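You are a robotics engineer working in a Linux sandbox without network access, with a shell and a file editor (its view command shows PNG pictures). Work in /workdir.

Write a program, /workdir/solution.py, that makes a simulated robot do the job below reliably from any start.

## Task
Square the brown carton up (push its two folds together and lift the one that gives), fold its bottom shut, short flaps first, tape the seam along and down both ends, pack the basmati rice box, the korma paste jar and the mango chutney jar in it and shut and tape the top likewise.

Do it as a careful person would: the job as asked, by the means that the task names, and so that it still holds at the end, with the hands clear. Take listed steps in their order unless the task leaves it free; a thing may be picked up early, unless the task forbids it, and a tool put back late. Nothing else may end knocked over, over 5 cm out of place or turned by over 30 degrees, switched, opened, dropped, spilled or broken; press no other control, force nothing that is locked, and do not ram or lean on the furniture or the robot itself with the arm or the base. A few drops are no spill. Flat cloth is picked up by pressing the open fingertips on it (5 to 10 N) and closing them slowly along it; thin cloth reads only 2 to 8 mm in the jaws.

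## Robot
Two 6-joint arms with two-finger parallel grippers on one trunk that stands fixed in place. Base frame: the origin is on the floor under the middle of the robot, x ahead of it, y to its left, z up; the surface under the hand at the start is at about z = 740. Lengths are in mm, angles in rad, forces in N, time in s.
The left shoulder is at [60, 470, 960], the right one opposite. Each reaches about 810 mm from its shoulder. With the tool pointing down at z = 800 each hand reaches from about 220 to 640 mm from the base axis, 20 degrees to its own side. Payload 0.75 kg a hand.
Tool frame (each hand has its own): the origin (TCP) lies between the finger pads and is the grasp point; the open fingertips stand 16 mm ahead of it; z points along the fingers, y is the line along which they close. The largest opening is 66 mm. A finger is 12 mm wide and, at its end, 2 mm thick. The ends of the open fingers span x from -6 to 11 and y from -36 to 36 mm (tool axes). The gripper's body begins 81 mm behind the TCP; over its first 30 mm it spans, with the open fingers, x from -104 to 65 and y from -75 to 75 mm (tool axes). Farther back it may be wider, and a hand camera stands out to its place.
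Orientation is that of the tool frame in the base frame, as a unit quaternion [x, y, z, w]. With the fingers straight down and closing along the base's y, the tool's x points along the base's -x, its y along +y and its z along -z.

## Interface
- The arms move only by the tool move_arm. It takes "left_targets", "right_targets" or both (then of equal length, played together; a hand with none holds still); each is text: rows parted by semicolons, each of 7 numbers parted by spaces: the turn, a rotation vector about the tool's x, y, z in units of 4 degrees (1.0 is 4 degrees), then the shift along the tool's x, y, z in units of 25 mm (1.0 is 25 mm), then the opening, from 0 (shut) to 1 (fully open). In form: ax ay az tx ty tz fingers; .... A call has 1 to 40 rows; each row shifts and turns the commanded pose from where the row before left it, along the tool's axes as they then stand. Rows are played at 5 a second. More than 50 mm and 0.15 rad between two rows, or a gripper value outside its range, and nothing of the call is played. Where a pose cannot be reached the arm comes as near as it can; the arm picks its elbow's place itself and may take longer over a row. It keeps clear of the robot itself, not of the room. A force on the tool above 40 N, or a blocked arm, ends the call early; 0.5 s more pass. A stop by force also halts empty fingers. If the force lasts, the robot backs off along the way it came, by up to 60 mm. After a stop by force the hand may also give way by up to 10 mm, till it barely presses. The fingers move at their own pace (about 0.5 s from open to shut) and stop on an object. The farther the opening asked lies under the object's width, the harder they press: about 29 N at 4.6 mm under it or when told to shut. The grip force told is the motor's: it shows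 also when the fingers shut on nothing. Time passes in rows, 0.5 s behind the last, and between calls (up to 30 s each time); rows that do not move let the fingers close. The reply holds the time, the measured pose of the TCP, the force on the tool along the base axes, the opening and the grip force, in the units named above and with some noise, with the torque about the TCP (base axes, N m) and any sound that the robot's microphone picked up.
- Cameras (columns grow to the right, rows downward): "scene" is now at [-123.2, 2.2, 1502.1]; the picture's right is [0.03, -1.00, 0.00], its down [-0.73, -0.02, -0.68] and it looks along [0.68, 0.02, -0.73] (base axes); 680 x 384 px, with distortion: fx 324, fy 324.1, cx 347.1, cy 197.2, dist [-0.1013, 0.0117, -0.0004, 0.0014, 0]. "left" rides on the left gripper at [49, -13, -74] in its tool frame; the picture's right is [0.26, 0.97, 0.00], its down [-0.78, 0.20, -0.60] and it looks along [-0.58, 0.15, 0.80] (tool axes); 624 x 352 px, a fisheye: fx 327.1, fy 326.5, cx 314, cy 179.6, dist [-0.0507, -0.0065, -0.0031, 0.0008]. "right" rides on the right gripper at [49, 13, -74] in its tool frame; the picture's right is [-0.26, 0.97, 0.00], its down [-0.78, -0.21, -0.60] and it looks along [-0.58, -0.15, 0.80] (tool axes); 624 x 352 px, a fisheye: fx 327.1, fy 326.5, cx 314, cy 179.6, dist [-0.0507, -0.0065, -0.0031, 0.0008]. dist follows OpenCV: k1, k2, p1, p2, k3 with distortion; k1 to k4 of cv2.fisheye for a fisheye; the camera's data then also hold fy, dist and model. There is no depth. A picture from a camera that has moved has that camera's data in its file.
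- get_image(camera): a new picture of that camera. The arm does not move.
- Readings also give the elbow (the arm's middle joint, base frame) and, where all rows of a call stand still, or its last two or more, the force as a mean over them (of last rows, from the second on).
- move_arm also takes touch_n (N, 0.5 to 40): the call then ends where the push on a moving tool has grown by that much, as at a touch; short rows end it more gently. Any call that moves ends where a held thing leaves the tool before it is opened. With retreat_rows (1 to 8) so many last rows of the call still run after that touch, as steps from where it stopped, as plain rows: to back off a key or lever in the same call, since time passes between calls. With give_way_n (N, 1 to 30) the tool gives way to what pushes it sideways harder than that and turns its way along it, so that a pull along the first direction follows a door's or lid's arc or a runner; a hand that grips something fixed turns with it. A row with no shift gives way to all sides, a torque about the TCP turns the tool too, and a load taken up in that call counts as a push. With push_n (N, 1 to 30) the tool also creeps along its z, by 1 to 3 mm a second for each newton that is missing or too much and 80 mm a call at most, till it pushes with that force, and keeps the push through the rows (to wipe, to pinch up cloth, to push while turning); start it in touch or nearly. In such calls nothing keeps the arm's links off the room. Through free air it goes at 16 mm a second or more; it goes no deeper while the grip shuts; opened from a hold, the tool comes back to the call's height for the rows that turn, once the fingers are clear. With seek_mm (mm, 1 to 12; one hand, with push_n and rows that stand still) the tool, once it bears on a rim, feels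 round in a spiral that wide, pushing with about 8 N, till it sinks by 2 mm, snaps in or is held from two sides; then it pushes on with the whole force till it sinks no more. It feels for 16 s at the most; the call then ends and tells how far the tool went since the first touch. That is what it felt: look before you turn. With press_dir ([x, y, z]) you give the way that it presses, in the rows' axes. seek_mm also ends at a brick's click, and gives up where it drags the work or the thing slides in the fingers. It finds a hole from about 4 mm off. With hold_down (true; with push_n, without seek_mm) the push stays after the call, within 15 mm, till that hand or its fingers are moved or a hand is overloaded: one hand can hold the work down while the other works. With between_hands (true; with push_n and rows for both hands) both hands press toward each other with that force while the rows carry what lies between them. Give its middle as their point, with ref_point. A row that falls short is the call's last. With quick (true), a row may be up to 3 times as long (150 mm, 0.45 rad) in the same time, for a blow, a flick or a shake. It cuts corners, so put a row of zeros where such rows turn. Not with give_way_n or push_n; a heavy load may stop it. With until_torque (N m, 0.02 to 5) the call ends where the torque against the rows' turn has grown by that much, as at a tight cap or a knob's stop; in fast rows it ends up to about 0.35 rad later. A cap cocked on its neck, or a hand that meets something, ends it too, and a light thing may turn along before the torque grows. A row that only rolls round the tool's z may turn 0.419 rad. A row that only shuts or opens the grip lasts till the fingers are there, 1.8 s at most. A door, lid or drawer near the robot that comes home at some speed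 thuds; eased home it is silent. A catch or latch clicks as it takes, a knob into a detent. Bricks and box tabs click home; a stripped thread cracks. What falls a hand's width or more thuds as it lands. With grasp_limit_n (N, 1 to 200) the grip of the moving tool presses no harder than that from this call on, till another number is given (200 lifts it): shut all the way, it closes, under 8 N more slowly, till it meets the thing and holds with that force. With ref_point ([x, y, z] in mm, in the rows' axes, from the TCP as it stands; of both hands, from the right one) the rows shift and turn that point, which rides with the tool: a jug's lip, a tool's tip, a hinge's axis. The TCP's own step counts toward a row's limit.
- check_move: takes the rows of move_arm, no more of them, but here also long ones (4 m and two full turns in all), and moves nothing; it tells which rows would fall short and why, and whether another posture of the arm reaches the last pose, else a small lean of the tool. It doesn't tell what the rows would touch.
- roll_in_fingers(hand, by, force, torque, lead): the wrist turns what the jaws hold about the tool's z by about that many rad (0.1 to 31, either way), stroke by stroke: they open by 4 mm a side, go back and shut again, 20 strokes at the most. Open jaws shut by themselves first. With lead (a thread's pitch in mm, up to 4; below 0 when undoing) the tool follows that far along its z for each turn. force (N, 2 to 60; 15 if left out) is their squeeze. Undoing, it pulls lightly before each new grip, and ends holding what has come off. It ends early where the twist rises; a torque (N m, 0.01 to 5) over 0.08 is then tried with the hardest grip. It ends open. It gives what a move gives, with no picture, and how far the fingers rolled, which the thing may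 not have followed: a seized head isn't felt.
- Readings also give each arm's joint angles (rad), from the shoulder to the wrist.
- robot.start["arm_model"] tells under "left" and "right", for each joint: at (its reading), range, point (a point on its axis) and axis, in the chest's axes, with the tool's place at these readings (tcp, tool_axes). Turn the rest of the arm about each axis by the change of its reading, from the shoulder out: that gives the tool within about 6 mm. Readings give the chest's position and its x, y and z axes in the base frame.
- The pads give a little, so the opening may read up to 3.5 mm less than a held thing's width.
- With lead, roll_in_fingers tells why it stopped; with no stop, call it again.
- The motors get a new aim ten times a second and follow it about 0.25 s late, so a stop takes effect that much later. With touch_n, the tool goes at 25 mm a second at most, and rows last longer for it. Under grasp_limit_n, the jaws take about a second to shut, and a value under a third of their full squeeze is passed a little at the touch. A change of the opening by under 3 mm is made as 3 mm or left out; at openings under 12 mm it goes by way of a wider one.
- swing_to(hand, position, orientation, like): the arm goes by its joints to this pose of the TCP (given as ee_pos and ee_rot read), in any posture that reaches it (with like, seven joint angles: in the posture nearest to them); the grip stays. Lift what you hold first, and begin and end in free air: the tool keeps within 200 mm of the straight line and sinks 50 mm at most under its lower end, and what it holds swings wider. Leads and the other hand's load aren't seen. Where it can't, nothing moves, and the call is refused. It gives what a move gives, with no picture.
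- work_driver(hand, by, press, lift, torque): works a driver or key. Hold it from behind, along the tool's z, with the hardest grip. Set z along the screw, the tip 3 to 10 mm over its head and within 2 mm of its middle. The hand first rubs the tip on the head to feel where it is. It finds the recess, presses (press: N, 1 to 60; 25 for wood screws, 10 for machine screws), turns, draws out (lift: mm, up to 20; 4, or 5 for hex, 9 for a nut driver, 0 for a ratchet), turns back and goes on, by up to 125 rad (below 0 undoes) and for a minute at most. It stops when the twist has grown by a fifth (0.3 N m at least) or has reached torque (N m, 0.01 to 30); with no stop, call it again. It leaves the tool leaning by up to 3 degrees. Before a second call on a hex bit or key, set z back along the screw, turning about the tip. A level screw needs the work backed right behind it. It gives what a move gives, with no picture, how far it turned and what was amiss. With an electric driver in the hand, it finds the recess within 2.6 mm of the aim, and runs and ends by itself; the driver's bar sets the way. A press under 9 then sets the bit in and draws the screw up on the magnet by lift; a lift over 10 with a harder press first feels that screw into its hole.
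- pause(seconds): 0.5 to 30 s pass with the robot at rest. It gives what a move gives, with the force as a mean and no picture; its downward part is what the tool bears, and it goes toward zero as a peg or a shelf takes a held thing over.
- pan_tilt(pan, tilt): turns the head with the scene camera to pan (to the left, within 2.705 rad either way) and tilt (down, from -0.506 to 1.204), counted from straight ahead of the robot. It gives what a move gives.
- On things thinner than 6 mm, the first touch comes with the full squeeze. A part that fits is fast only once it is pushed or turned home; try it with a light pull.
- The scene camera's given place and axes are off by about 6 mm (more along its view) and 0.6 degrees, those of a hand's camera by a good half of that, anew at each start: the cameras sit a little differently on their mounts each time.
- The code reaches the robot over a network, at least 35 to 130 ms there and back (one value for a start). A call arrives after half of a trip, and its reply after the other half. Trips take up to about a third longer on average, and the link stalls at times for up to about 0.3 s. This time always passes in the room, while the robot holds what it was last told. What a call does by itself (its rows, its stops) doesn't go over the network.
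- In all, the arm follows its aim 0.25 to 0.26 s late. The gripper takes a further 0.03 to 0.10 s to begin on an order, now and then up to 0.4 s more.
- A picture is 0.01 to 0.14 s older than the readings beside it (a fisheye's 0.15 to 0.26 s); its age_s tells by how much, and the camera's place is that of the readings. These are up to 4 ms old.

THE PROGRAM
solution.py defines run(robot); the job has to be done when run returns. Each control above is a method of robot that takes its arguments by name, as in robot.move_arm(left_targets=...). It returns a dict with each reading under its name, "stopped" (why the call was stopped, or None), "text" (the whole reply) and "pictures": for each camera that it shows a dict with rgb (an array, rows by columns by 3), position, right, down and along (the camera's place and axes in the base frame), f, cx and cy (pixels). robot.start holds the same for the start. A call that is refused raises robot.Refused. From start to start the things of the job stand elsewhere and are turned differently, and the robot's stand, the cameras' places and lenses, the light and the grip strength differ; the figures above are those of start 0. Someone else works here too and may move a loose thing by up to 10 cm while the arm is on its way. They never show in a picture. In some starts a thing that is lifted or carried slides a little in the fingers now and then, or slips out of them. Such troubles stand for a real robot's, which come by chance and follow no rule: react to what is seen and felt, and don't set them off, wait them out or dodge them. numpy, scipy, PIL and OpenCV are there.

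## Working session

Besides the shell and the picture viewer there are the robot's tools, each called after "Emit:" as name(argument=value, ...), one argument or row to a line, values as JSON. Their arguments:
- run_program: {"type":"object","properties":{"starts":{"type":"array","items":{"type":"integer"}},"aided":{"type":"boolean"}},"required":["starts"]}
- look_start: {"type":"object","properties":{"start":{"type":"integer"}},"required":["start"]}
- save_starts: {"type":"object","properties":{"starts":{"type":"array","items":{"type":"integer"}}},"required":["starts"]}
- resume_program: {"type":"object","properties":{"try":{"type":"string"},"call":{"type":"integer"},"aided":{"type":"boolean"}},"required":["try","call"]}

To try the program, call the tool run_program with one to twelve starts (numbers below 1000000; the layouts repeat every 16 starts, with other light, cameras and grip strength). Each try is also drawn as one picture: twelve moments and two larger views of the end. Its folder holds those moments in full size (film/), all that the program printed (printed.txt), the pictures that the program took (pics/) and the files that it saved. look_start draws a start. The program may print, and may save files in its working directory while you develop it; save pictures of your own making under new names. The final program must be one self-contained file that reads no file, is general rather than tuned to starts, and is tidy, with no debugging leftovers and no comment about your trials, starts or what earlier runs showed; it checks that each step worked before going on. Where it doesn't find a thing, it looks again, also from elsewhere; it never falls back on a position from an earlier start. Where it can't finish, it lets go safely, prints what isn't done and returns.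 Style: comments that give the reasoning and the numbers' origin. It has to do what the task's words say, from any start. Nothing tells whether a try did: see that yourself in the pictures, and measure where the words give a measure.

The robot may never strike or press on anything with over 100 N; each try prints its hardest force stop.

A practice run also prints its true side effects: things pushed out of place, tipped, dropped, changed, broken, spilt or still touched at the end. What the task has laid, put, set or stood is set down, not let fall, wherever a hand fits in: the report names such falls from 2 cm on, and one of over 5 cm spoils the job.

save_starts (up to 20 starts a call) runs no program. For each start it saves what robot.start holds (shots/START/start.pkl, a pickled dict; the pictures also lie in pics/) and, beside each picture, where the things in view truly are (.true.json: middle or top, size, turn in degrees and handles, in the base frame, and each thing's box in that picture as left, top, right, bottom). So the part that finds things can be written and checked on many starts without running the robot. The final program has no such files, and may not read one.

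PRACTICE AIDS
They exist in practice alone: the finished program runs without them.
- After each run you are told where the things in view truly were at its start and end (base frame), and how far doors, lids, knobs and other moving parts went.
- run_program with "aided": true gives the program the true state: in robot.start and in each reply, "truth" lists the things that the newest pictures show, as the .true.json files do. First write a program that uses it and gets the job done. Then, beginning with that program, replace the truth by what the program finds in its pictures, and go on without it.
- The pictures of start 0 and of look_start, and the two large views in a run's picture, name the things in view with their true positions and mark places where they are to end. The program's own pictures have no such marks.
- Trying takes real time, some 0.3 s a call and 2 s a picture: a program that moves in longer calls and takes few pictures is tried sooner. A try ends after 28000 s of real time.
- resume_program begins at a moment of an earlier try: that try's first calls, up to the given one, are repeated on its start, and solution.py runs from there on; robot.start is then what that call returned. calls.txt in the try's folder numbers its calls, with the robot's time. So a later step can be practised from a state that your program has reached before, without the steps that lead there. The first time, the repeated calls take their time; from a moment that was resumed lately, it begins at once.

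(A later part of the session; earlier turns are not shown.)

```bash
cd /workdir && cat src/e_job.py | sed -n 1,470p
```

```text
# ------------------------------------------------------------------------------------------------
# The job
# ------------------------------------------------------------------------------------------------

# Where the carton is worked on. Only near this place and turn do both hands reach all its flaps
# and the tape gun both its end walls. The table's edge may be as far out as x = 300.
WORK = Frame((358, -50), 58)
LYING_AT = Frame((415, -85), 0)
STANDING_AT = Frame((352, -50), 0)
# What the carton and the left fingers sweep: while it lies, and while it is turned over.
SWEPT = ([LYING_AT.at(u, w, 0) for u in (-300, 135) for w in (-127, 127)] + [LYING_AT.at(240, 0, 0)]
         + [WORK.at(u, w, 0) for u in (-120, 120) for w in (-90, 170)])

MOST_TRIES = 8


def both(make):
    return {hand: make(hand, SIDE[hand]) for hand in HANDS}


def on_flap(hand, frame, outward, half, hinge, angle, radius, lean, camera, gap=6, aside=0):
    """Fingertips gap mm outside a flap that stands at an angle, radius mm from its hinge."""
    tip = (frame.c + outward * (half - radius * sin(angle) + gap * cos(angle))
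           + Z * (hinge + radius * cos(angle) + gap * sin(angle)) + aside)
    return fingers_at(hand, tip, outward, lean, camera)


def on_short_flap(hand, frame, stance, angle, radius, lean, push=0, camera=-135, **more):
    """Only turned by 45 degrees does the gripper fit between the long flaps."""
    outward = SIDE[hand] * frame.u
    pose = on_flap(hand, frame, outward, HALF_LONG, HINGE[stance] - SHORT_DROP, angle, radius, lean, camera, **more)
    return pose.shifted(overreach(hand, pose.p, -push * outward))


def on_long_flap(hand, frame, stance, angle, radius=60, gap=6, up=0):
    s = SIDE[hand]
    tip = frame.at(s * 18, s * (HALF_SHORT - radius * sin(angle) + gap * cos(angle)),
                   HINGE[stance] + radius * cos(angle) + gap * sin(angle) + up)
    return fingers_at(hand, tip, s * unit(WORK.u + 0.8 * WORK.w), 30, 180)


def pinching(frame, point, pitch, swung=0):
    """Jaws that close on a flap whose hinge runs along u, the fingers pitched down from w."""
    fingers = frame.w * cos(pitch) - Z * sin(pitch)
    return Pose(point, tool_axes(fingers, np.cross(frame.u, fingers)) @ turn(Y, swung))


class Job:
    """Chooses each step from what the eyes see, so a step that has failed comes up again by itself."""

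    def __init__(self, robot):
        self.arms = Arms(robot)
        self.eyes = Eyes(self.arms)
        self.carton = self.expected = Carton(LYING, Frame((420, -150), 0), 2, (0,) * 8)
        self.goods, self.parked, self.packed, self.taped = {}, {}, [], []
        self.lying_at = LYING_AT
        self.good_rest = self.gun_rest = None      # where the thing in a hand goes back to
        self.gun_home, self.gun_moved = None, False
        self.roller = ROLLER
        self.tries = Counter()

    def expect(self, **changes):
        self.expected = self.expected._replace(**changes)

    def look(self, lost=False):
        self.carton = self.expected = self.eyes.carton(self.expected, self.carton, lost)
        return self.carton.frame

    def look_past_hands(self, **changes):
        self.carton = self.expected = self.eyes.carton_by_hands(self.carton._replace(**changes))
        return self.carton.frame

    def calibrate(self):
        self.eyes.calibrate(self.carton)

    def confirm(self):
        """Just before the hands touch: nobody has moved the carton since their ways were planned."""
        if not self.eyes.carton_by_hands(self.carton, 110).frame.near(self.carton.frame, 14, 6):
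            raise Setback("the carton has been moved")

    def to_do(self):
        jobs = [("tape the bottom", BOTTOM_UP in self.taped), *((f"pack the {name}", name in self.packed) for name in GOODS),
                ("tape the top", UPRIGHT in self.taped), ("put the tape gun back", not self.gun_moved)]
        return [job for job, done in jobs if not done]

    def next_step(self):
        carton = self.carton
        bottom, top = carton.flaps[:4], carton.flaps[4:]
        if not self.arms.offsets["left"].any() and self.tries["calibrate"] < 2:
            return self.calibrate
        if self.gun_moved:
            return self.tidy_gun
        if carton.stance == LYING:
            if carton.shear > 17:
                return self.stand_up
            self.goods = self.eyes.goods(GOODS, self.goods)
            if any(map(self.in_the_way, GOODS)):
                return self.make_room
            # The right hand needs 395 mm between the front wall's middle and the tape gun.
            self.lying_at = Frame((LYING_AT.c[0], max(LYING_AT.c[1], self.eyes.gun().c[1] + 395)), 0)
            return self.open_up if carton.frame.near(self.lying_at, 22, 7) else self.fetch
        if BOTTOM_UP not in self.taped:
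            jammed = max(bottom[2:]) < 25 and self.tries["fold_long_bottom"] >= self.tries["fold_short_bottom"]
            if min(bottom[:2]) < 55 or jammed:
                return self.fold_short_bottom
            return self.fold_long_bottom if min(bottom[2:]) < 25 else self.taping_step()
        if carton.stance != UPRIGHT:
            return self.tip_over if carton.stance == BOTTOM_UP else self.set_upright
        if not self.packed and max(top) > -14 and self.tries["splay"] < 2:
            return self.splay
        self.goods = self.eyes.goods([name for name in GOODS if name not in self.packed], self.goods)
        if self.goods:
            return self.make_room if any(map(self.in_the_way, self.goods)) else self.pack
        return self.fold_top if min(top[2:]) < 22 else self.taping_step()

    def work(self):
        self.arms.call("pan_tilt", pan=-0.04, tilt=0.88)
        for hand in HANDS:
            self.arms.put_at(hand, HOME[hand])
        self.go_on(lost=True)

    def go_on(self, lost):
        while self.to_do():
            name = "look"
            try:
                self.look(lost)
                step = self.next_step()
                name, lost = step.__name__, False
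                self.count(name)
                step()
            except Setback as setback:
                print(f"{name}: {setback}")
                self.count("setback")
                self.stand_back()
                lost = True

    def count(self, name):
        self.tries[name] += 1
        if self.tries[name] > MOST_TRIES * (2 if name == "setback" else 1):
            raise GiveUp(f"too many tries at {name.replace('_', ' ')}")

    def stand_back(self):
        """Puts back what the hands carry, lets go of the carton and takes the arms home."""
        arms = self.arms
        with suppress(Setback):
            if self.gun_rest and arms.holds("right"):
                # Drawn straight up, the gun pulls any tape that it has laid across its blade.
                arms.glide({"right": arms.raised("right", TABLE + 400)}, step=12)
                self.put_gun_back()
        with suppress(Setback):
            if self.good_rest and arms.holds("left"):
                self.put(*self.good_rest, TABLE + 280)
        self.good_rest = self.gun_rest = None
        for hand in HANDS:
            with suppress(Setback):
                if arms.holds(hand):
                    arms.let_go({hand: min(1, (arms.width(hand) + 18) / OPENING)})
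            with suppress(Setback):
                arms.glide({hand: arms.raised(hand, TABLE + 300)}, step=14)
        for hand in HANDS:
            with suppress(Setback):
                arms.put_at(hand, HOME[hand])

    # --- goods ---------------------------------------------------------------------------------

    @staticmethod
    def grip_on(name, good):
        p = vec(good.p[0], good.p[1], TABLE + 57)
        if name == RICE:
            pose = either_way("left", Pose(p, tool_axes(-Z, heading(good.yaw + 90))), 0)
        else:
            pose = Pose(p, tool_axes(-Z, np.cross(Z, p - SHOULDER["left"])))
        return pose

    def pick(self, name):
        """Takes a good from above; gives how the hand leans on it and how high above its foot the hand holds it."""
        arms, good = self.arms, self.goods[name]
        plain = self.grip_on(name, good)
        # Leaned about its fingertips, the hand keeps both of them as far from the top's edges as before.
        grip = within_reach("left", plain, pivot=TIP * Z)
        arms.swing({"left": within_reach("left", grip.shifted(190 * Z)).gripping(1)})
        for _ in range(3):
            hover = grip.shifted(Z * (48 + abs(grip.axes[2, 1]) * OPENING / 2))
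            arms.glide({"left": hover}, step=20, rest=1)
            arms.settle({"left": hover.p})
            # The hand's camera errs as the hand's readings do, so what it sees is right for the hand.
            guess, good = good, self.eyes.good_under_hand(name, good)
            plain = plain.turned(Z, good.yaw - guess.yaw if name == RICE else 0).shifted(level(good.p - guess.p))
            grip = within_reach("left", plain.shifted(np.clip(good.p[2], -8, 8) * Z), pivot=TIP * Z)
            if norm(level(good.p - guess.p)) < 20:
                break
        miss = grip.p - arms.measured("left").p
        arms.glide({"left": Pose(arms.aim["left"].p + level(miss), grip.axes)}, step=8)
        for share in (0.7, 0.3):
            arms.shift({"left": share * miss[2] * Z}, step=8, rest=1)
            # In free air the hand hangs below its aim.
            if arms.measured("left").p[2] > arms.aim["left"].p[2] + 6:
                raise Setback(f"a finger stands on the {name}")
        arms.settle({"left": grip.p}, weights=(1, 1, 1))
        arms.grip({"left": 0})
        if not 36 < arms.width("left") < 58:
            raise Setback(f"the {name} is not in the jaws")
        held = arms.measured("left").p
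        self.good_rest = Pose(level(held) + TABLE * Z, grip.axes), held[2] - TABLE
        return plain.axes.T @ grip.axes, held[2] - TABLE

    def put(self, foot, height, over, aside=np.zeros(3)):
        """Carries the good at the height over, lowers it so far aside of its place, slides it there and sets it down."""
        arms = self.arms
        arms.glide({"left": arms.raised("left", over)}, step=15)
        arms.swing({"left": within_reach("left", foot.shifted(aside + Z * (over - foot.p[2])))}, step=25, spin=6)

        def above(step):
            return within_reach("left", foot.shifted(step + height * Z), limit=FULL_STRETCH - 8)

        hover = above(aside + 75 * Z)
        arms.glide({"left": hover}, step=12, rest=1)
        arms.settle({"left": hover.p})
        low = arms.aim["left"].p - hover.p + 30 * Z
        arms.glide({"left": [above(low + aside), above(low)]}, step=8, rest=1)
        arms.set_down({"left": foot.p[2] + height})
        self.good_rest = None
        arms.let_go({"left": (arms.width("left") + 11) / OPENING})
        arms.glide({"left": arms.raised("left", over)}, step=12)

    def off_the_work(self, points):
        """How far each point lies outside what the work sweeps, the flat carton's present place included."""
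        corners = SWEPT + [self.carton.frame.at(u, w, 0) for u, w in ((135, -127), (235, 0), (135, 127))
                           if self.carton.stance == LYING]
        hull = cv2.convexHull(np.float32(corners)[:, :2].copy())
        return np.array([-cv2.pointPolygonTest(hull, (p[0], p[1]), True) for p in points])

    def too_far(self, name):
        """Only with the hand leaned can the arm reach it, and so it couldn't be put into the carton."""
        return stretch("left", self.grip_on(name, self.goods[name])) > STRETCH

    def in_the_way(self, name):
        good = self.goods[name]
        if name in self.parked and norm(good.p - self.parked[name].p) < 25:
            return False
        return self.too_far(name) or (self.carton.stance == LYING and
                                      self.off_the_work(discs(name, good.p, good.yaw)).min() < JAR_RADIUS + 22)

    def parking(self, name, room):
        """The roomiest spot near the work, and outside it, where the hand can take the thing from straight above."""
        x, y = np.mgrid[260:620:8, 100:520:8]
        spots = np.stack([x.ravel(), y.ravel(), 0 * x.ravel()], 1).astype(float)
        reach = np.linalg.norm(spots - level(SHOULDER["left"]), axis=1)
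        spots = spots[(reach > 235) & (reach < 550)]
        best = None
        for yaw in (90, 135, 0) if name == RICE else (0,):
            outside = np.min([self.off_the_work(disc) for disc in discs(name, spots, yaw)], 0) - JAR_RADIUS
            free = np.min([room(disc) for disc in discs(name, spots, yaw)], 0) - JAR_RADIUS
            cost = outside + 10 * np.maximum(0, 30 - free) + 40 * np.maximum(0, 36 - outside) + 1e5 * (free < 10)
            if best is None or cost.min() < best[0]:
                best = cost.min(), Good(spots[cost.argmin()], yaw)
        if best[0] >= 1e4:
            raise Setback(f"there is no room to put the {name} aside")
        return best[1]

    def make_room(self):
        name = min(filter(self.in_the_way, self.goods), key=lambda n: norm(self.goods[n].p - SHOULDER["left"]))
        spot = self.parking(name, self.eyes.room(name, self.goods[name]))
        lean, height = self.pick(name)
        # A leaned grip must keep its lean; turn it so that the wrist stays bent, off its singular straight.
        plain = self.grip_on(name, spot)
        options = [Pose(plain.p, turn(Z, spin) @ plain.axes @ lean)
                   for spin in ((0, 180) if name == RICE else (0, 60, -60, 120, -120))]

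        def awkward(pose):
            q = joints_for("left", pose)
            if q is None or (pose.p - 104 * pose.axes[:, 0])[0] < 200:
                return 1e3
            return abs(q[5]) / 10 + max(0, abs(q[5]) - 160) * 10 + max(0, 25 - q[4]) * 2

        self.put(Pose(spot.p + TABLE * Z, min(options, key=awkward).axes), height, TABLE + 175)
        self.goods[name] = self.parked[name] = spot
        self.arms.put_at("left", HOME["left"])

    # Each good's place (u, w), and where it is lowered, well clear of the others. The third of the
    # carton at the right end stays empty, for the right flap is creased through it.
    PLACES = {RICE: ((50, 0), (50, 0)), KORMA: ((12, -35), (-20, -20)), MANGO: ((12, 35), (-40, 24))}

    def pack(self):
        name, frame = next(iter(self.goods)), self.carton.frame
        if (abs(frame.local(self.goods[name].p)[:2]) > (HALF_LONG, HALF_SHORT)).any():
            _, height = self.pick(name)
            (u, w), entry = self.PLACES[name]
            # The gripper's long side points to the carton's middle.
            grip = Pose(frame.at(u, w, TABLE + 2 * CARD + height), tool_axes(-Z, frame.u * np.sign(w or 1)))
            foot = (either_way("left", grip, 0) if name == RICE else grip).shifted(-height * Z)
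            self.put(foot, height, TABLE + 275, frame.at(*entry, 0) - level(foot.p))
            self.arms.put_at("left", HOME["left"])
        self.packed.append(name)

    # --- squaring up ---------------------------------------------------------------------------

    @staticmethod
    def at_folds(frame, shear=0, push=0, gap=0, up=0, jaws=13):
        """Fingertips at the lying carton's folds, pushing them together with so many N.

        Each hand stands on the table with one corner of its fingertips, and is leaned so that the
        opposite corner is as high as the crease: 3.5 mm at the left fold, 8.7 mm at the right one.
        The right jaws are turned by 45 degrees, for a tip's edge would wedge itself into the crease.
        The left hand leans farther as the left wall rises toward it.
        """
        corner = (jaws / 2 + 8) * cos(45) * (frame.u * cos(25) + Z * sin(25))
        fold = {"left": frame.at(112 + gap, 0, TABLE + 1 + up),
                "right": frame.at(-110 - 152 * cos(shear) - gap, 0, TABLE + 152 * sin(shear) + up)
                + 2 * corner[2] * Z - corner}
        line = unit(fold["left"] - fold["right"])
        hold = {"left": (frame.u, np.interp(shear, (55, 85), (37, 47)), 90), "right": (-frame.u, 25, -45, jaws / OPENING)}
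        share = {"left": -0.65, "right": 1}
        return lambda hand: fingers_at(
            hand, fold[hand] + overreach(hand, fold[hand], share[hand] * push * line), *hold[hand])

    def land_at_folds(self, frame, hands, **hold):
        """Feels for the table beside the folds; gives what to add to each hand's poses to be level with it."""
        arms = self.arms
        hover, beside = (self.at_folds(frame, gap=15, up=up, **hold) for up in (30, 0))
        arms.come({h: hover(h) for h in hands}, TABLE + 160)
        arms.settle({h: hover(h).p for h in hands})
        self.confirm()
        arms.set_down({h: beside(h).p[2] + 2 for h in hands})
        return {h: Z * (arms.measured(h).p[2] - beside(h).p[2]) for h in hands}

    def through(self, offsets, *ways, **options):
        self.arms.glide({h: [way(h).shifted(offset) for way in ways] for h, offset in offsets.items()}, **options)

    def drag(self, frame, place, spots):
        """Slides the flat carton by fingertips pressed on it, at so many mm along it for each hand."""
        arms = self.arms

        def on_top(frame, up):
            tips = {h: frame.at(u, 0, TABLE + 11 + up) for h, u in spots.items()}
            return {h: fingers_at(h, tip, unit(level(SHOULDER[h] - tip)), 8, -90 * SIDE[h], grip=0.5)
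                    for h, tip in tips.items()}

        hover = on_top(frame, 25)
        arms.come(hover, TABLE + 160)
        arms.settle({h: pose.p for h, pose in hover.items()})
        self.confirm()
        self.expect(frame=place)
        arms.set_down({h: pose.p[2] for h, pose in on_top(frame, 0).items()})
        sunk = {h: Z * (arms.aim[h].p[2] - pose.p[2]) for h, pose in on_top(frame, 0).items()}
        # The arms trail their aim by some 12 mm under this drag, and the fingertips slip by a third of a turn.
        beyond = Frame(place.c + (place.c - frame.c) * 12 / max(12, norm(place.c - frame.c)),
                       place.psi + (place.psi - frame.psi) / 2)
        stages = [Frame(frame.c + (beyond.c - frame.c) * t, frame.psi + (beyond.psi - frame.psi) * t)
                  for t in np.linspace(0, 1, 5)] + [Frame(place.c, beyond.psi)]
        arms.glide({h: [on_top(stage, 0)[h].shifted(sunk[h]) for stage in stages] for h in spots},
                   step=5, spin=2, rest=1, push_n=3)
        arms.leave(list(spots), TABLE + 160)

    def fetch(self):
        """Brings the flat carton to where both hands work well; with one hand while the left cannot reach it."""
        frame = self.carton.frame
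        if norm(level(frame.at(70, 0, 0) - SHOULDER["left"])) < 640:
            self.drag(frame, self.lying_at, {"left": 75, "right": -135})
        else:
            self.drag(frame, Frame(self.lying_at.at(12, -10, 0), frame.psi), {"right": -75})

    def span(self):
        left, right = (pose.p + TIP * pose.axes[:, 2] for pose in map(self.arms.measured, HANDS))
        return norm(left - right)

    def close_in(self, frame, hold):
        """The left tip stays on the table, and the right one slides the carton up to it.

        A fingertip pushed along the table can dig in, so its aim never leads by more than 10 N, and rises if it sticks.
        """
        arms = self.arms
        offsets = self.land_at_folds(frame, HANDS, **hold)
        offsets["right"] += 4 * Z
        for _ in range(8):
            before = self.span()
            aim = arms.aim["right"]
            ahead = 22 + frame.u @ (arms.measured("right").p - aim.p)
            height = self.at_folds(frame, **hold)("right").p[2] + offsets["right"][2]
            arms.shift({"right": ahead * frame.u + (height - aim.p[2]) * Z}, step=7, rest=1)
            if before - self.span() < 4:
                if self.span() < 380 + hold["jaws"] / 2:
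                    break
                offsets["right"] += 2 * Z
        for hand in HANDS:
            offsets[hand] += frame.u * (frame.u @ (arms.measured(hand).p - self.at_folds(frame, **hold)(hand).p))
        return offsets

    def open_up(self):
        """Flat, the walls are a toggle only 3 mm off its dead point, which gives only to a push right at the creases.

        Each further try opens the right jaws differently, which moves their corner up or down the crease.
        """
        jaws, push = ((13, 19), (17.5, 23), (8.5, 23), (13, 26))[(self.tries["open_up"] - 1) % 4]
        frame, hold = self.carton.frame, dict(jaws=jaws)
        offsets = self.close_in(frame, hold)

        def stage(shear, push=0, **more):
            return self.at_folds(frame, shear, push, **hold, **more)

        self.through(offsets, stage(0, 14), step=7, rest=1)
        flat = self.span()
        self.through(offsets, stage(8, push), stage(12, push), step=6, rest=3)
        self.through(offsets, stage(20, 0.85 * push), stage(36, 14), step=6, rest=2)
        self.look_past_hands(frame=Frame(frame.at(offsets["left"] @ frame.u, 0, 0), frame.psi), shear=22)
        # Opened by 30 degrees, the folds are 12 mm nearer to each other.
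        if self.carton.shear > 14 and 8 < flat - self.span() < 45:
            self.through(offsets, stage(48, 9), stage(62, 7), stage(76, 6), stage(90, 5), step=8, spin=3, rest=2)
            self.through(offsets, stage(75, 3), stage(58, 1), stage(42), step=12, spin=4)
            self.through(offsets, stage(40, gap=45, up=15), step=12, rest=1)
        else:
            self.through(offsets, stage(15, 8), stage(0, 5), stage(0, gap=10, up=15), step=7)
        self.carton = self.carton._replace(shear=2)
        self.expect(shear=28)
        self.arms.leave(HANDS, TABLE + 200)

    def stand_up(self):
        """Takes the carton by the raised bottom flap and stands it on its top flaps.

        Jaws that shut at a slant would press it flat again, so they tilt it about its far edge as they shut.
        """
        arms, frame, shear = self.arms, self.carton.frame, self.carton.shear
        length, height = 2 * HALF_WALL + FLAP + 50, 6 + 150 * sin(shear)

        def flap(tilt, up=0):
            return frame.at(-150 * cos(shear), HALF_WALL + FLAP - length * cos(tilt) + 0.5 * height * sin(tilt),
                            TABLE + length * sin(tilt) + height * cos(tilt) + up)

        before = pinching(frame, flap(0, 32) - 32 * frame.w, 50).gripping(1)
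        arms.swing({"right": before.shifted(110 * Z)})
        arms.glide({"right": before}, step=20)
        self.confirm()
        self.expect(stance=BOTTOM_UP, frame=STANDING_AT, shear=shear + 6)
        arms.glide({"right": pinching(frame, flap(0, 7), 44)}, step=10, spin=3, rest=1)
        for tilt, pitch, opening in ((3, 42, 0.5), (10, 35, 0.3), (17, 28, 0.15), (22, 24, 0)):
            for _ in range(4):
                # The robot takes a flap that lies across the jaws for held, and for lost when it turns with them.
                with suppress(Slip):
                    arms.glide({"right": pinching(frame, flap(tilt, 14), pitch).gripping(opening)},
                               step=8, spin=3, rest=0 if opening else 3)
                    break
        if arms.width("right") < 1.5:
            raise Setback("the bottom flap is not in the jaws")
        stand = STANDING_AT.at(-75 * cos(shear), 75 * sin(shear), HINGE[BOTTOM_UP] + 62)
        arms.glide({"right": [pinching(frame, flap(22, 75), 45), pinching(frame, flap(22, 105) + 15 * frame.w, 65),
                              pinching(STANDING_AT, stand + 50 * Z, 90)]}, step=15, spin=4, rest=1)
        arms.set_down({"right": stand[2] + 12}, doubt=13)
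        arms.let_go({"right": 0.45})
        arms.leave(["right"], TABLE + 300)

    def pinch_short_flaps(self, twist):
        """Takes both upper short flaps; gives the hands' poses for any place and shear of the carton."""
        arms, carton = self.arms, self.carton
        height = HINGE[carton.stance] - SHORT_DROP + 68
        # The inner fingers go down the middle of the wedge between a short flap and its long neighbour.
        slope = np.tan(np.radians(min(carton.shear, 45)))
        aside = np.clip(46 / slope - HALF_SHORT, 0, 38)
        opening = np.clip((HALF_SHORT + aside) * slope, 32, 52) / OPENING

        def plain(frame, shear, s):
            jaws = heading(frame.psi + shear)
            return Pose(frame.at(s * HALF_LONG, 0, height) + aside * s * np.cross(jaws, Z), tool_axes(-Z, jaws))

        spin = both(lambda h, s: plain(carton.frame, carton.shear, s).axes.T
                    @ either_way(h, plain(carton.frame, carton.shear, s), twist).axes)

        def poses(frame, shear, up=0):
            def pose(h, s):
                p, axes, _ = plain(frame, shear, s)
```

```bash
cd /workdir && cat src/e_job.py | sed -n 470,904p
```

```text
                p, axes, _ = plain(frame, shear, s)
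                return within_reach(h, Pose(p + up * Z, axes @ spin[h]), axes[:, 1])
            return both(pose)

        hover = poses(carton.frame, carton.shear, 45)
        arms.come({h: pose.gripping(opening) for h, pose in hover.items()}, height + 45)
        self.confirm()
        arms.glide(poses(carton.frame, carton.shear), step=10, rest=1)
        arms.grip({h: 0 for h in HANDS})
        if min(map(arms.width, HANDS)) < 1.5:
            raise Setback("a short flap is not in the jaws")
        return poses

    def steer(self, poses):
        """Brings the pinched carton square to its place. The pads give in twist, so the eyes have the last word."""
        aim, across = WORK, WORK.psi + 90
        for _ in range(4):
            self.arms.glide(poses(aim, across - aim.psi), step=8, spin=3, rest=1)
            frame = self.look_past_hands(frame=WORK, shear=90)
            if frame.near(WORK, 7, 2) and abs(self.carton.shear - 90.5) < 2.5:
                break
            aim = Frame(aim.c + WORK.c - frame.c, aim.psi + WORK.psi - frame.psi)
            across += WORK.psi + 90.5 - frame.psi - self.carton.shear

    def square(self):
        """Card springs back, so the corners are bent as far past square as they go."""
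        poses = self.pinch_short_flaps(60)
        self.expect(frame=WORK, shear=85)
        halfway = Frame((STANDING_AT.c + WORK.c) / 2, WORK.psi / 2)
        ways = [poses(STANDING_AT, 90), poses(STANDING_AT, 146), poses(halfway, 146 - halfway.psi)]
        self.arms.glide({h: [way[h] for way in ways[:2]] for h in HANDS}, step=12, spin=4, rest=2)
        self.arms.glide(ways[2], step=12, spin=4)
        self.steer(poses)

    # --- flaps ---------------------------------------------------------------------------------

    # A fingertip's way round a short flap: the flap's angle, the radius, the hand's lean, the push in N.
    FOLD_IN = ((20, 64, 20, 2), (40, 62, 20, 3), (55, 60, 20, 3))
    FOLD_DOWN = ((75, 59, 20, 1), (95, 58, 20))
    CREASE = ((120, 55, 14), (145, 50, 6), (165, 46, 0, -1), (190, 46, 0, -2))
    BACK_OUT = ((150, 46, 4), (115, 50, 12), (65, 52, 15))

    def let_crease_set(self):
        """Let go at once, a short flap would spring up to 83 degrees and jam the long ones; held, it sets 7 more."""
        self.arms.call("pause", seconds=30)

    def fold_short_bottom(self):
        """Let go, the squared carton springs back by some 10 degrees, and then its short flaps jam on the long ones.

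        So the left hand presses it on the table, while the outer one of the right fingers pushes
        the right flap far enough in to keep it square.
        """
        begun = max(self.carton.flaps[:2]) > 20
        if begun:
            self.slide_home(25, 8)
        else:
            self.square()
        arms, frame, high = self.arms, self.carton.frame, HINGE[BOTTOM_UP] + 120
        self.expect(shear=90, flaps=(86, 86, 0, 0, 0, 0, 0, 0))
        aside = frame.local(arms.aim["right"].p)[1]

        def way(hand, *stages, **more):
            return [on_short_flap(hand, frame, BOTTOM_UP, *stage, **more) for stage in stages]

        def by_outer_finger(*stages):
            poses = []
            for jaws, *stage in stages:
                pose, = way("right", stage, gap=3, aside=np.interp(stage[0], (40, 95), (aside, 0)) * frame.w)
                inward = pose.axes[:, 1] * np.sign(pose.axes[:, 1] @ frame.u)
                poses.append(pose.shifted(jaws / 2 * inward).gripping(jaws / OPENING))
            return poses

        if begun:
            arms.come({h: way(h, (0, 64, 20), gap=48)[0] for h in HANDS}, high)
            arms.glide({h: way(h, *self.FOLD_IN, *self.FOLD_DOWN) for h in HANDS}, step=7, spin=4)
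        else:
            arms.shift({"left": Z * (arms.measured("left").p[2] - 6 - arms.aim["left"].p[2])
                        + overreach("left", arms.aim["left"].p, -3 * frame.u),
                        "right": overreach("right", arms.aim["right"].p, 3 * frame.u)}, step=6, rest=1)
            arms.glide({"right": by_outer_finger((14, 8, 54, 2, 3, -90), (30, 20, 56, 8, 3, -100),
                                                 (45, 40, 57, 15, 3, -115), (45, 53, 56, 20, 3))}, step=7, spin=4, rest=1)
            arms.let_go({"left": 0.6})
            arms.glide({"left": arms.raised("left", high)}, step=14)
            # Once it is let go, the right flap's spring pushes the light carton some 25 mm toward the left hand.
            arms.come({"left": way("left", (0, 64, 20), gap=48)[0]}, high)
            arms.glide({"left": way("left", *self.FOLD_IN)}, step=7, rest=1)
            arms.glide({"left": way("left", *self.FOLD_DOWN, (100, 57, 20)),
                        "right": by_outer_finger((45, 77, 57, 20, 1), (30, 95, 57, 20), (0, 100, 57, 20))},
                       step=7, spin=4, rest=2)
        arms.glide({h: way(h, *self.CREASE) for h in HANDS}, step=7, spin=4)
        self.let_crease_set()
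        arms.glide({h: way(h, *self.BACK_OUT) for h in HANDS}, step=8, spin=4)
        arms.leave(HANDS, high)

    def fold_long_bottom(self):
        """Both at once, so that the light carton stays; a flap that is folded already is pressed down first to hold it."""
        self.slide_home(25, 8)
        arms, frame = self.arms, self.carton.frame
        begun = [hand for hand, angle in zip(("right", "left"), self.carton.flaps[2:4]) if angle >= 25]
        arms.come(both(lambda h, s: on_long_flap(h, frame, BOTTOM_UP, 0, gap=30)), HINGE[BOTTOM_UP] + 115)
        self.confirm()
        self.expect(flaps=(90, 90, 48, 48, 0, 0, 0, 0))
        for hands, last in ((begun, 112), ([hand for hand in HANDS if hand not in begun], 100)):
            if hands:
                arms.glide({h: [on_long_flap(h, frame, BOTTOM_UP, a) for a in (0, 20, 40, 60, 75, 90, last)] for h in hands},
                           step=7, rest=5)
        arms.glide(both(lambda h, s: on_long_flap(h, frame, BOTTOM_UP, 50, up=30)), step=10)
        arms.leave(HANDS, HINGE[BOTTOM_UP] + 105)

    def splay(self):
        """Bends the top flaps outward, short ones first, so that the gripper can reach down between them."""
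        self.slide_home()
        arms = self.arms
        for pair, half, drop, most, lean, camera, flaps in (
                ("u", HALF_LONG, SHORT_DROP, 78, 14, -135, (-35, -35, *self.carton.flaps[6:])),
                ("w", HALF_SHORT, 0, 90, 18, 135, (-35, -35, -40, -40))):
            frame = self.look() if pair == "w" else self.carton.frame

            def way(*stages):
                return both(lambda h, s: [on_flap(h, frame, s * getattr(frame, pair), half, HINGE[UPRIGHT] - drop,
                                                  -angle, 54, lean, camera, gap=-gap) for angle, gap in stages])

            arms.come({h: poses[0] for h, poses in way((0, 30)).items()}, HINGE[UPRIGHT] + 120)
            self.expect(flaps=(90, 90, 90, 90, *flaps))
            arms.glide(way(*[(angle, 5) for angle in np.linspace(15, most, 5)]), step=7, rest=3)
            arms.glide(way((most - 25, 12), (40, 12), (15, 12)), step=10)
            arms.leave(HANDS, HINGE[UPRIGHT] + 120)

    def fold_top(self):
        arms, frame = self.arms, self.carton.frame
        high = HINGE[UPRIGHT] + 120

        def short(hand, *stages, **more):
            aside = 22 * frame.w if hand == "left" else 0
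            return [on_short_flap(hand, frame, UPRIGHT, *stage, aside=aside, **more) for stage in stages]

        arms.come({h: short(h, (-60, 83, 20), gap=0)[0] for h in HANDS}, high)
        self.confirm()
        self.expect(flaps=(90, 90, 90, 90, 90, 90, 50, 50))
        arms.glide({h: short(h, (-25, 64, 20), (-5, 64, 20), *self.FOLD_IN, *self.FOLD_DOWN) for h in HANDS}, step=7, spin=4)
        arms.glide({"left": short("left", *[(112, 52, 12)] * 4), "right": short("right", *self.CREASE)},
                   step=7, spin=4)
        self.let_crease_set()
        arms.glide({"right": short("right", *self.BACK_OUT)}, step=8, spin=4)
        for hand in ("right", "left"):
            arms.leave([hand], high)
            arms.come({hand: on_long_flap(hand, frame, UPRIGHT, -62, 86, gap=0)}, high)
            arms.glide({hand: [on_long_flap(hand, frame, UPRIGHT, a) for a in (-22, -5, 20, 45, 70, 90, 102)]},
                       step=7, rest=3)
        arms.glide(both(lambda h, s: on_long_flap(h, frame, UPRIGHT, 50, up=30)), step=10)
        arms.leave(HANDS, high)

    # --- tape ----------------------------------------------------------------------------------

    def take_gun(self, gun):
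        arms = self.arms

        def grip_on(gun):
            return Pose(gun.at(HANDLE_U, -50, TABLE + 28), turn(Z, gun.psi + 180) @ DOWN @ turn(Y, GUN_LEAN + SAG), 0.9)

        arms.swing({"right": grip_on(gun).shifted(200 * Z)})
        arms.glide({"right": grip_on(gun).shifted(60 * Z)}, step=20, rest=1)
        home = self.gun_home = self.gun_home or gun
        back = grip_on(home).p - grip_on(gun).p, turn(Z, home.psi - gun.psi)
        gun = self.eyes.gun_under_hand(gun)
        grip = grip_on(gun)
        self.gun_moved = True
        # One fingertip ends only 13 mm from the roll, so the hand comes down farther back.
        arms.glide({"right": grip.shifted(45 * Z - 16 * gun.w)}, step=8, rest=1)
        arms.settle({"right": grip.p - 16 * gun.w})
        low = arms.aim["right"].shifted(-45 * Z)
        arms.glide({"right": [low, low.shifted(16 * gun.w)]}, step=10, rest=1)
        arms.grip({"right": 0})
        if not 17 < arms.width("right") < 27:
            raise Setback("the tape gun's handle is not in the jaws")
        self.gun_rest = Pose(arms.measured("right").p + back[0], back[1] @ grip.axes)
        self.roller = ROLLER
        arms.shift({"right": 200 * Z}, step=12)

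    def put_gun_back(self):
        arms, rest = self.arms, self.gun_rest
        arms.swing({"right": rest.shifted(200 * Z)}, step=25, spin=6)
        arms.glide({"right": rest.shifted(30 * Z)}, step=12, rest=1)
        arms.settle({"right": rest.p})
        arms.set_down({"right": rest.p[2]})
        arms.grip({"right": 0.8})
        self.gun_rest = None
        arms.shift({"right": 150 * Z}, step=15)
        arms.put_at("right", HOME["right"])

    def tidy_gun(self):
        """The gun shifts in the jaws at work and may slip out of them: it is set right if it lies far off."""
        gun = self.eyes.gun()
        if gun.near(self.gun_home, 32, 18):
            self.gun_moved = False
        else:
            self.take_gun(gun)
            self.put_gun_back()

    def gun_pose(self, frame, u, w, z, tilt):
        """The hand's pose for a place of the roller, the gun's nose tilted from straight down toward the left end."""
        nose = -Z * cos(tilt) + frame.u * sin(tilt)
        axes = tool_axes(frame.w, np.cross(frame.w, nose)) @ turn(Y, GUN_LEAN)
        return self.gun_in_reach(frame, Pose(frame.at(u, w, z) - axes @ self.roller, axes))

    def gun_in_reach(self, frame, pose):
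        return within_reach("right", pose, frame.u, FULL_STRETCH - 4, self.roller)

    def roller_at(self, frame):
        pose = self.arms.measured("right")
        return frame.local(pose.p + pose.axes @ self.roller)

    def roll(self, frame, u=0, w=0, z=0, tilt=0, yaw=0, push=0, step=5, rest=0):
        """Shifts the roller and turns the gun about it; with push, pressing down with so many N all the way."""
        arms, aim = self.arms, self.arms.aim["right"]
        goal = aim.turned(aim.axes @ ROLLER_AXLE, tilt, self.roller).turned(Z, yaw, self.roller)
        goal = self.gun_in_reach(frame, goal.shifted(u * frame.u + w * frame.w + z * Z))
        pressing = dict(push_n=push, press_dir=(-aim.axes[2]).tolist()) if push else {}
        arms.glide({"right": goal}, step=step, spin=3, rest=rest, **pressing)
        if push:
            # The robot has crept by an untold way; the push takes an aim some 8 mm under the hand.
            arms.aim["right"] = arms.aim["right"].shifted(Z * (arms.measured("right").p[2] - 8 - goal.p[2]))

    def roller_on_end(self, frame, end, push):
        """Pressed on an end wall (1: left, -1: right), the gun swings in the jaws.

        Gives the roller's true w and z, and how much farther the hand must aim to press with push N. The
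        hand's lag behind its aim, less 4 mm for friction, is a surer gauge of that than the force's reading.
        """
        hand, aim = self.arms.measured("right").p, self.arms.aim["right"].p
        lag = end * frame.u @ (hand - aim) - 4
        u, w, z = self.roller_at(frame)
        lever = vec(u, w, z) - frame.local(hand)
        swung = np.clip(HALF_LONG + CARD + ROLLER_RADIUS - end * u, 0, max(0, 0.75 * lag))
        return w, z - end * swung * lever[0] / lever[2], frame.u @ overreach("right", hand, push * frame.u) - lag

    def press_on_end(self, frame, end, push):
        gap = end * self.roller_at(frame)[0] - HALF_LONG - CARD - ROLLER_RADIUS
        for more in (gap, 3, 3):
            missing = self.roller_on_end(frame, end, push)[2]
            if missing > 2:
                self.roll(frame, u=-end * (missing + more), step=4)

    def roll_on_end(self, frame, end, push, height):
        w, z, missing = self.roller_on_end(frame, end, push)
        if end * (z - height) > 3:
            self.roll(frame, u=-end * min(4, missing), w=-0.3 * w, z=height - z, step=4)

    def tape_up_right_end(self, frame, top):
        """The gun lays tape only while its nose is less than 70 degrees from square to the card.

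        As it swings in the jaws, it also twists and would bear on its side plate, so it is turned the other way.
        Tape that has stuck is heard ripping off the roll; till then, the roller begins again and presses harder.
        """
        arms = self.arms
        arms.swing({"right": self.gun_pose(frame, -175, -60, top + 20, 25)}, step=25, spin=6)
        arms.glide({"right": self.gun_pose(frame, -175, 0, top - 5, 25)}, step=12, rest=1)
        self.roller = self.eyes.roller(self.roller, 20)
        self.roll(frame, *(vec(-145, 0, top - TAPE_DOWN + 16) - self.roller_at(frame)), tilt=13, yaw=-TWIST, step=8, rest=1)
        ready = arms.aim["right"]
        for push in (7, 9, 11):
            self.press_on_end(frame, -1, push)
            self.roll_on_end(frame, -1, push, top - 28)
            if arms.heard("rip"):
                break
            arms.glide({"right": ready}, step=8, rest=1)
        else:
            raise Setback("the tape does not stick to the right end")
        self.roll_on_end(frame, -1, push, top - 16)
        # Eased off first, or the arm would spring so far over the edge that the tape tears.
        for u, z, yaw in ((-102, 4, 0), (-95, 22, TWIST)):
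            aim, (_, w, height) = arms.aim["right"], self.roller_at(frame)
            self.roll(frame, u - frame.local(aim.p + aim.axes @ self.roller)[0], -0.5 * max(0, w), top + z - height,
                      tilt=-14, yaw=yaw)
        self.roll(frame, z=-8, push=4, step=3, rest=6)

    def tape_along_top(self, frame, top, *stops):
        self.roller = self.eyes.roller(self.roller, 4)
        for stop in stops:
            u, w, _ = self.roller_at(frame)
            # Steered aside by much more than 8 mm in such a stroke, the tape tears.
            self.roll(frame, u=stop - u, w=-np.clip(0.7 * w, -8, 8), push=3.5, step=6)
            if self.roller_at(frame)[2] < top:
                raise Setback("the roller sinks between the flaps")

    def tape_down_left_end(self, frame, top):
        """The gun is tilted in the air, so far that its blade clears the wall. Drawn off upward, it cuts the tape."""
        arms = self.arms
        self.roll(frame, z=25, rest=1)
        self.roll(frame, u=12, tilt=-39)
        self.roll(frame, u=12, tilt=-39, rest=1)
        for u, step in ((144, 8), (138, 5)):
            self.roll(frame, *(vec(u, 0, top - 6) - self.roller_at(frame)), step=step, rest=1)
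        # At 7 N the carton, now held off its middle, would turn away.
        self.press_on_end(frame, 1, 5)
        for depth in (40, TAPE_DOWN, TAPE_DOWN):
            self.roll_on_end(frame, 1, 5, top - depth)
        self.roll(frame, u=15 + frame.u @ (arms.measured("right").p - arms.aim["right"].p), z=10, rest=1)
        arms.glide({"right": [arms.aim["right"].turned(frame.w, 12 * k).shifted(36 * k * Z - 2 * k * k * frame.w)
                              for k in range(1, 5)]}, spin=3, rest=1)
        arms.put_at("right", arms.measured("right"))
        arms.glide({"right": [self.gun_pose(frame, 170, 0, top + 70, -10), self.gun_pose(frame, 60, -150, top + 80, 0)]},
                   step=18)

    def hold_seam(self, top):
        """The open left fingers press one long flap down each, and draw them together.

        The flaps' edges stand 37 mm apart and the fingertips only 68, so the hand's own camera centers them.
        """
        arms = self.arms

        def over(frame):
            return fingers_at("left", frame.at(72, 0, top + 75), frame.u, 30, 0, grip=1)

        arms.come({"left": over(self.carton.frame)}, top + 100)
        self.confirm()
        arms.settle({"left": over(self.eyes.carton_under_hand("left", self.carton)).p})
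        arms.shift({"left": -82 * Z}, step=8, rest=1)
        arms.grip({"left": 44 / OPENING})
        if arms.width("left") > 50:
            raise Setback("a flap stands between the left fingers")

    def tape(self):
        """One strip, from the right end to the left one, while the left hand holds the flaps and the carton down."""
        self.slide_home()
        arms, gun, top = self.arms, self.eyes.gun(), HINGE[self.carton.stance] + 2
        self.hold_seam(top)
        self.expect(flaps=SHUT[self.carton.stance])
        frame = self.eyes.carton_by_hands(self.expected).frame
        self.take_gun(gun)
        self.tape_up_right_end(frame, top)
        self.tape_along_top(frame, top, -45, 15)
        # The tape now holds the flaps, and the left hand moves out of the roller's way.
        arms.shift({"left": 45 * Z}, step=12)
        beside = fingers_at("left", frame.at(45, 52, top + 35), frame.w, 45, 0, grip=1)
        arms.glide({"left": beside}, step=12, spin=5, rest=1)
        arms.settle({"left": beside.p})
        arms.shift({"left": -47 * Z}, step=8, rest=1)
        frame = self.eyes.carton_by_hands(self.expected).frame
        self.tape_along_top(frame, top, 60, 104)
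        self.tape_down_left_end(frame, top)
        arms.leave(["left"], top + 100)
        self.put_gun_back()

    def note_tape(self):
        self.carton = self.expected = self.carton._replace(flaps=SHUT[self.carton.stance])
        self.taped.append(self.carton.stance)

    def taping_step(self):
        """The strip is good if it covers the seam and runs 36 mm, a third of the wall, or more down both ends."""
        seam, *ends = self.eyes.tape_on(self.carton)
        return self.note_tape if seam > 0.95 and min(ends) >= 36 else self.tape

    # --- turning over --------------------------------------------------------------------------

    def take_by_the_ends(self, w, z):
        """Squeezes the end walls between two fingertips, 17 mm of overreach giving about 10 N.

        Gives a function that moves the fingertips through stages of frame, w, z and gap from the walls.
        """
        arms, frame = self.arms, self.carton.frame

        def poses(frame, w, z, gap=-17):
            return both(lambda h, s: fingers_at(h, frame.at(s * (HALF_LONG + CARD + gap), w, z),
                                                frame.u if s > 0 else -unit(frame.u + 0.5 * frame.w),
                                                35, -90 if s > 0 else 180))

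        hover = poses(frame, w, z, 22)
        arms.come(hover, HINGE[self.carton.stance] + 100)
        arms.settle({h: pose.p for h, pose in hover.items()}, weights=(1, 1, 1), within=7)
        self.confirm()
        offset = {h: arms.aim[h].p - hover[h].p for h in HANDS}

        def through(*stages, **options):
            ways = [poses(*stage) for stage in stages]
            arms.glide({h: [way[h].shifted(offset[h]) for way in ways] for h in HANDS}, **options)

        through((frame, w, z), step=5, rest=2)
        return through

    def slide_home(self, mm=14, degrees=4):
        """Slides the carton back to its place when the work has pushed it so far off."""
        for _ in range(3):
            frame = self.carton.frame
            if frame.near(WORK, mm, degrees):
                return
            z = HINGE[self.carton.stance] - 22
            through = self.take_by_the_ends(0, z)
            self.expect(frame=WORK)
            through((WORK, 4, z), step=6, spin=2, rest=1)
            through((WORK, 4, z, 25), step=7)
            self.arms.leave(HANDS, HINGE[self.carton.stance] + 100)
            self.look()

    def tip_over(self):
        frame, w, z = self.carton.frame, -60, TABLE + 113
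        through = self.take_by_the_ends(w, z)
        self.expect(stance=ON_SIDE, frame=Frame(WORK.at(0, 35, 0), WORK.psi))
        through(*[(frame, w + dw, z + dz) for dw, dz in ((2, 15), (7, 30), (20, 50), (45, 72), (75, 85))], step=5, rest=2)
        through((WORK, 10, TABLE + 105 - w), (WORK, 10, TABLE + 78 - w), step=7, spin=2, rest=1)
        through((WORK, 10, TABLE + 80 - w, 25), step=8)
        self.arms.leave(HANDS, TABLE + 230)

    def set_upright(self):
        arms, frame = self.arms, self.carton.frame

        def pose(frame, w, z, pitch):
            p, axes, _ = pinching(frame, frame.at(0, w, z), pitch, -22)
            return within_reach("right", Pose(p, axes @ turn(Z, 180)), axes[:, 1])

        before = pose(frame, -HALF_WALL - 105, 912, 40).gripping(1)
        arms.swing({"right": pose(frame, -HALF_WALL - 110, 1000, 45).gripping(1)})
        arms.glide({"right": before}, step=20, rest=1)
        arms.settle({"right": before.p}, weights=(1, 1, 1))
        self.confirm()
        self.expect(stance=UPRIGHT, frame=WORK)
        arms.shift({"right": 48 * frame.w - 12 * Z}, step=10, rest=1)
        arms.grip({"right": 0})
        if arms.width("right") < 1.5:
            raise Setback("the top flap is not in the jaws")
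        arms.glide({"right": [pose(frame, -HALF_WALL - 50, 950, 58), pose(frame, -HALF_WALL - 15, 1005, 80),
                              pose(WORK, -36, 1015, 88)]}, step=10, spin=4, rest=2)
        arms.glide({"right": [pose(WORK, w, z, pitch) for w, z, pitch in
                              ((-26, 980, 88), (23, 960, 86), (60, 930, 82), (77, 903, 77))]}, step=8, rest=1)
        arms.let_go({"right": 0.6})
        arms.leave(["right"], TABLE + 220)


def run(robot):
    job = Job(robot)
    try:
        job.work()
    except (GiveUp, Setback) as reason:
        job.stand_back()
        print(f"Stopped: {reason}. Not done: {', '.join(job.to_do())}.")
```

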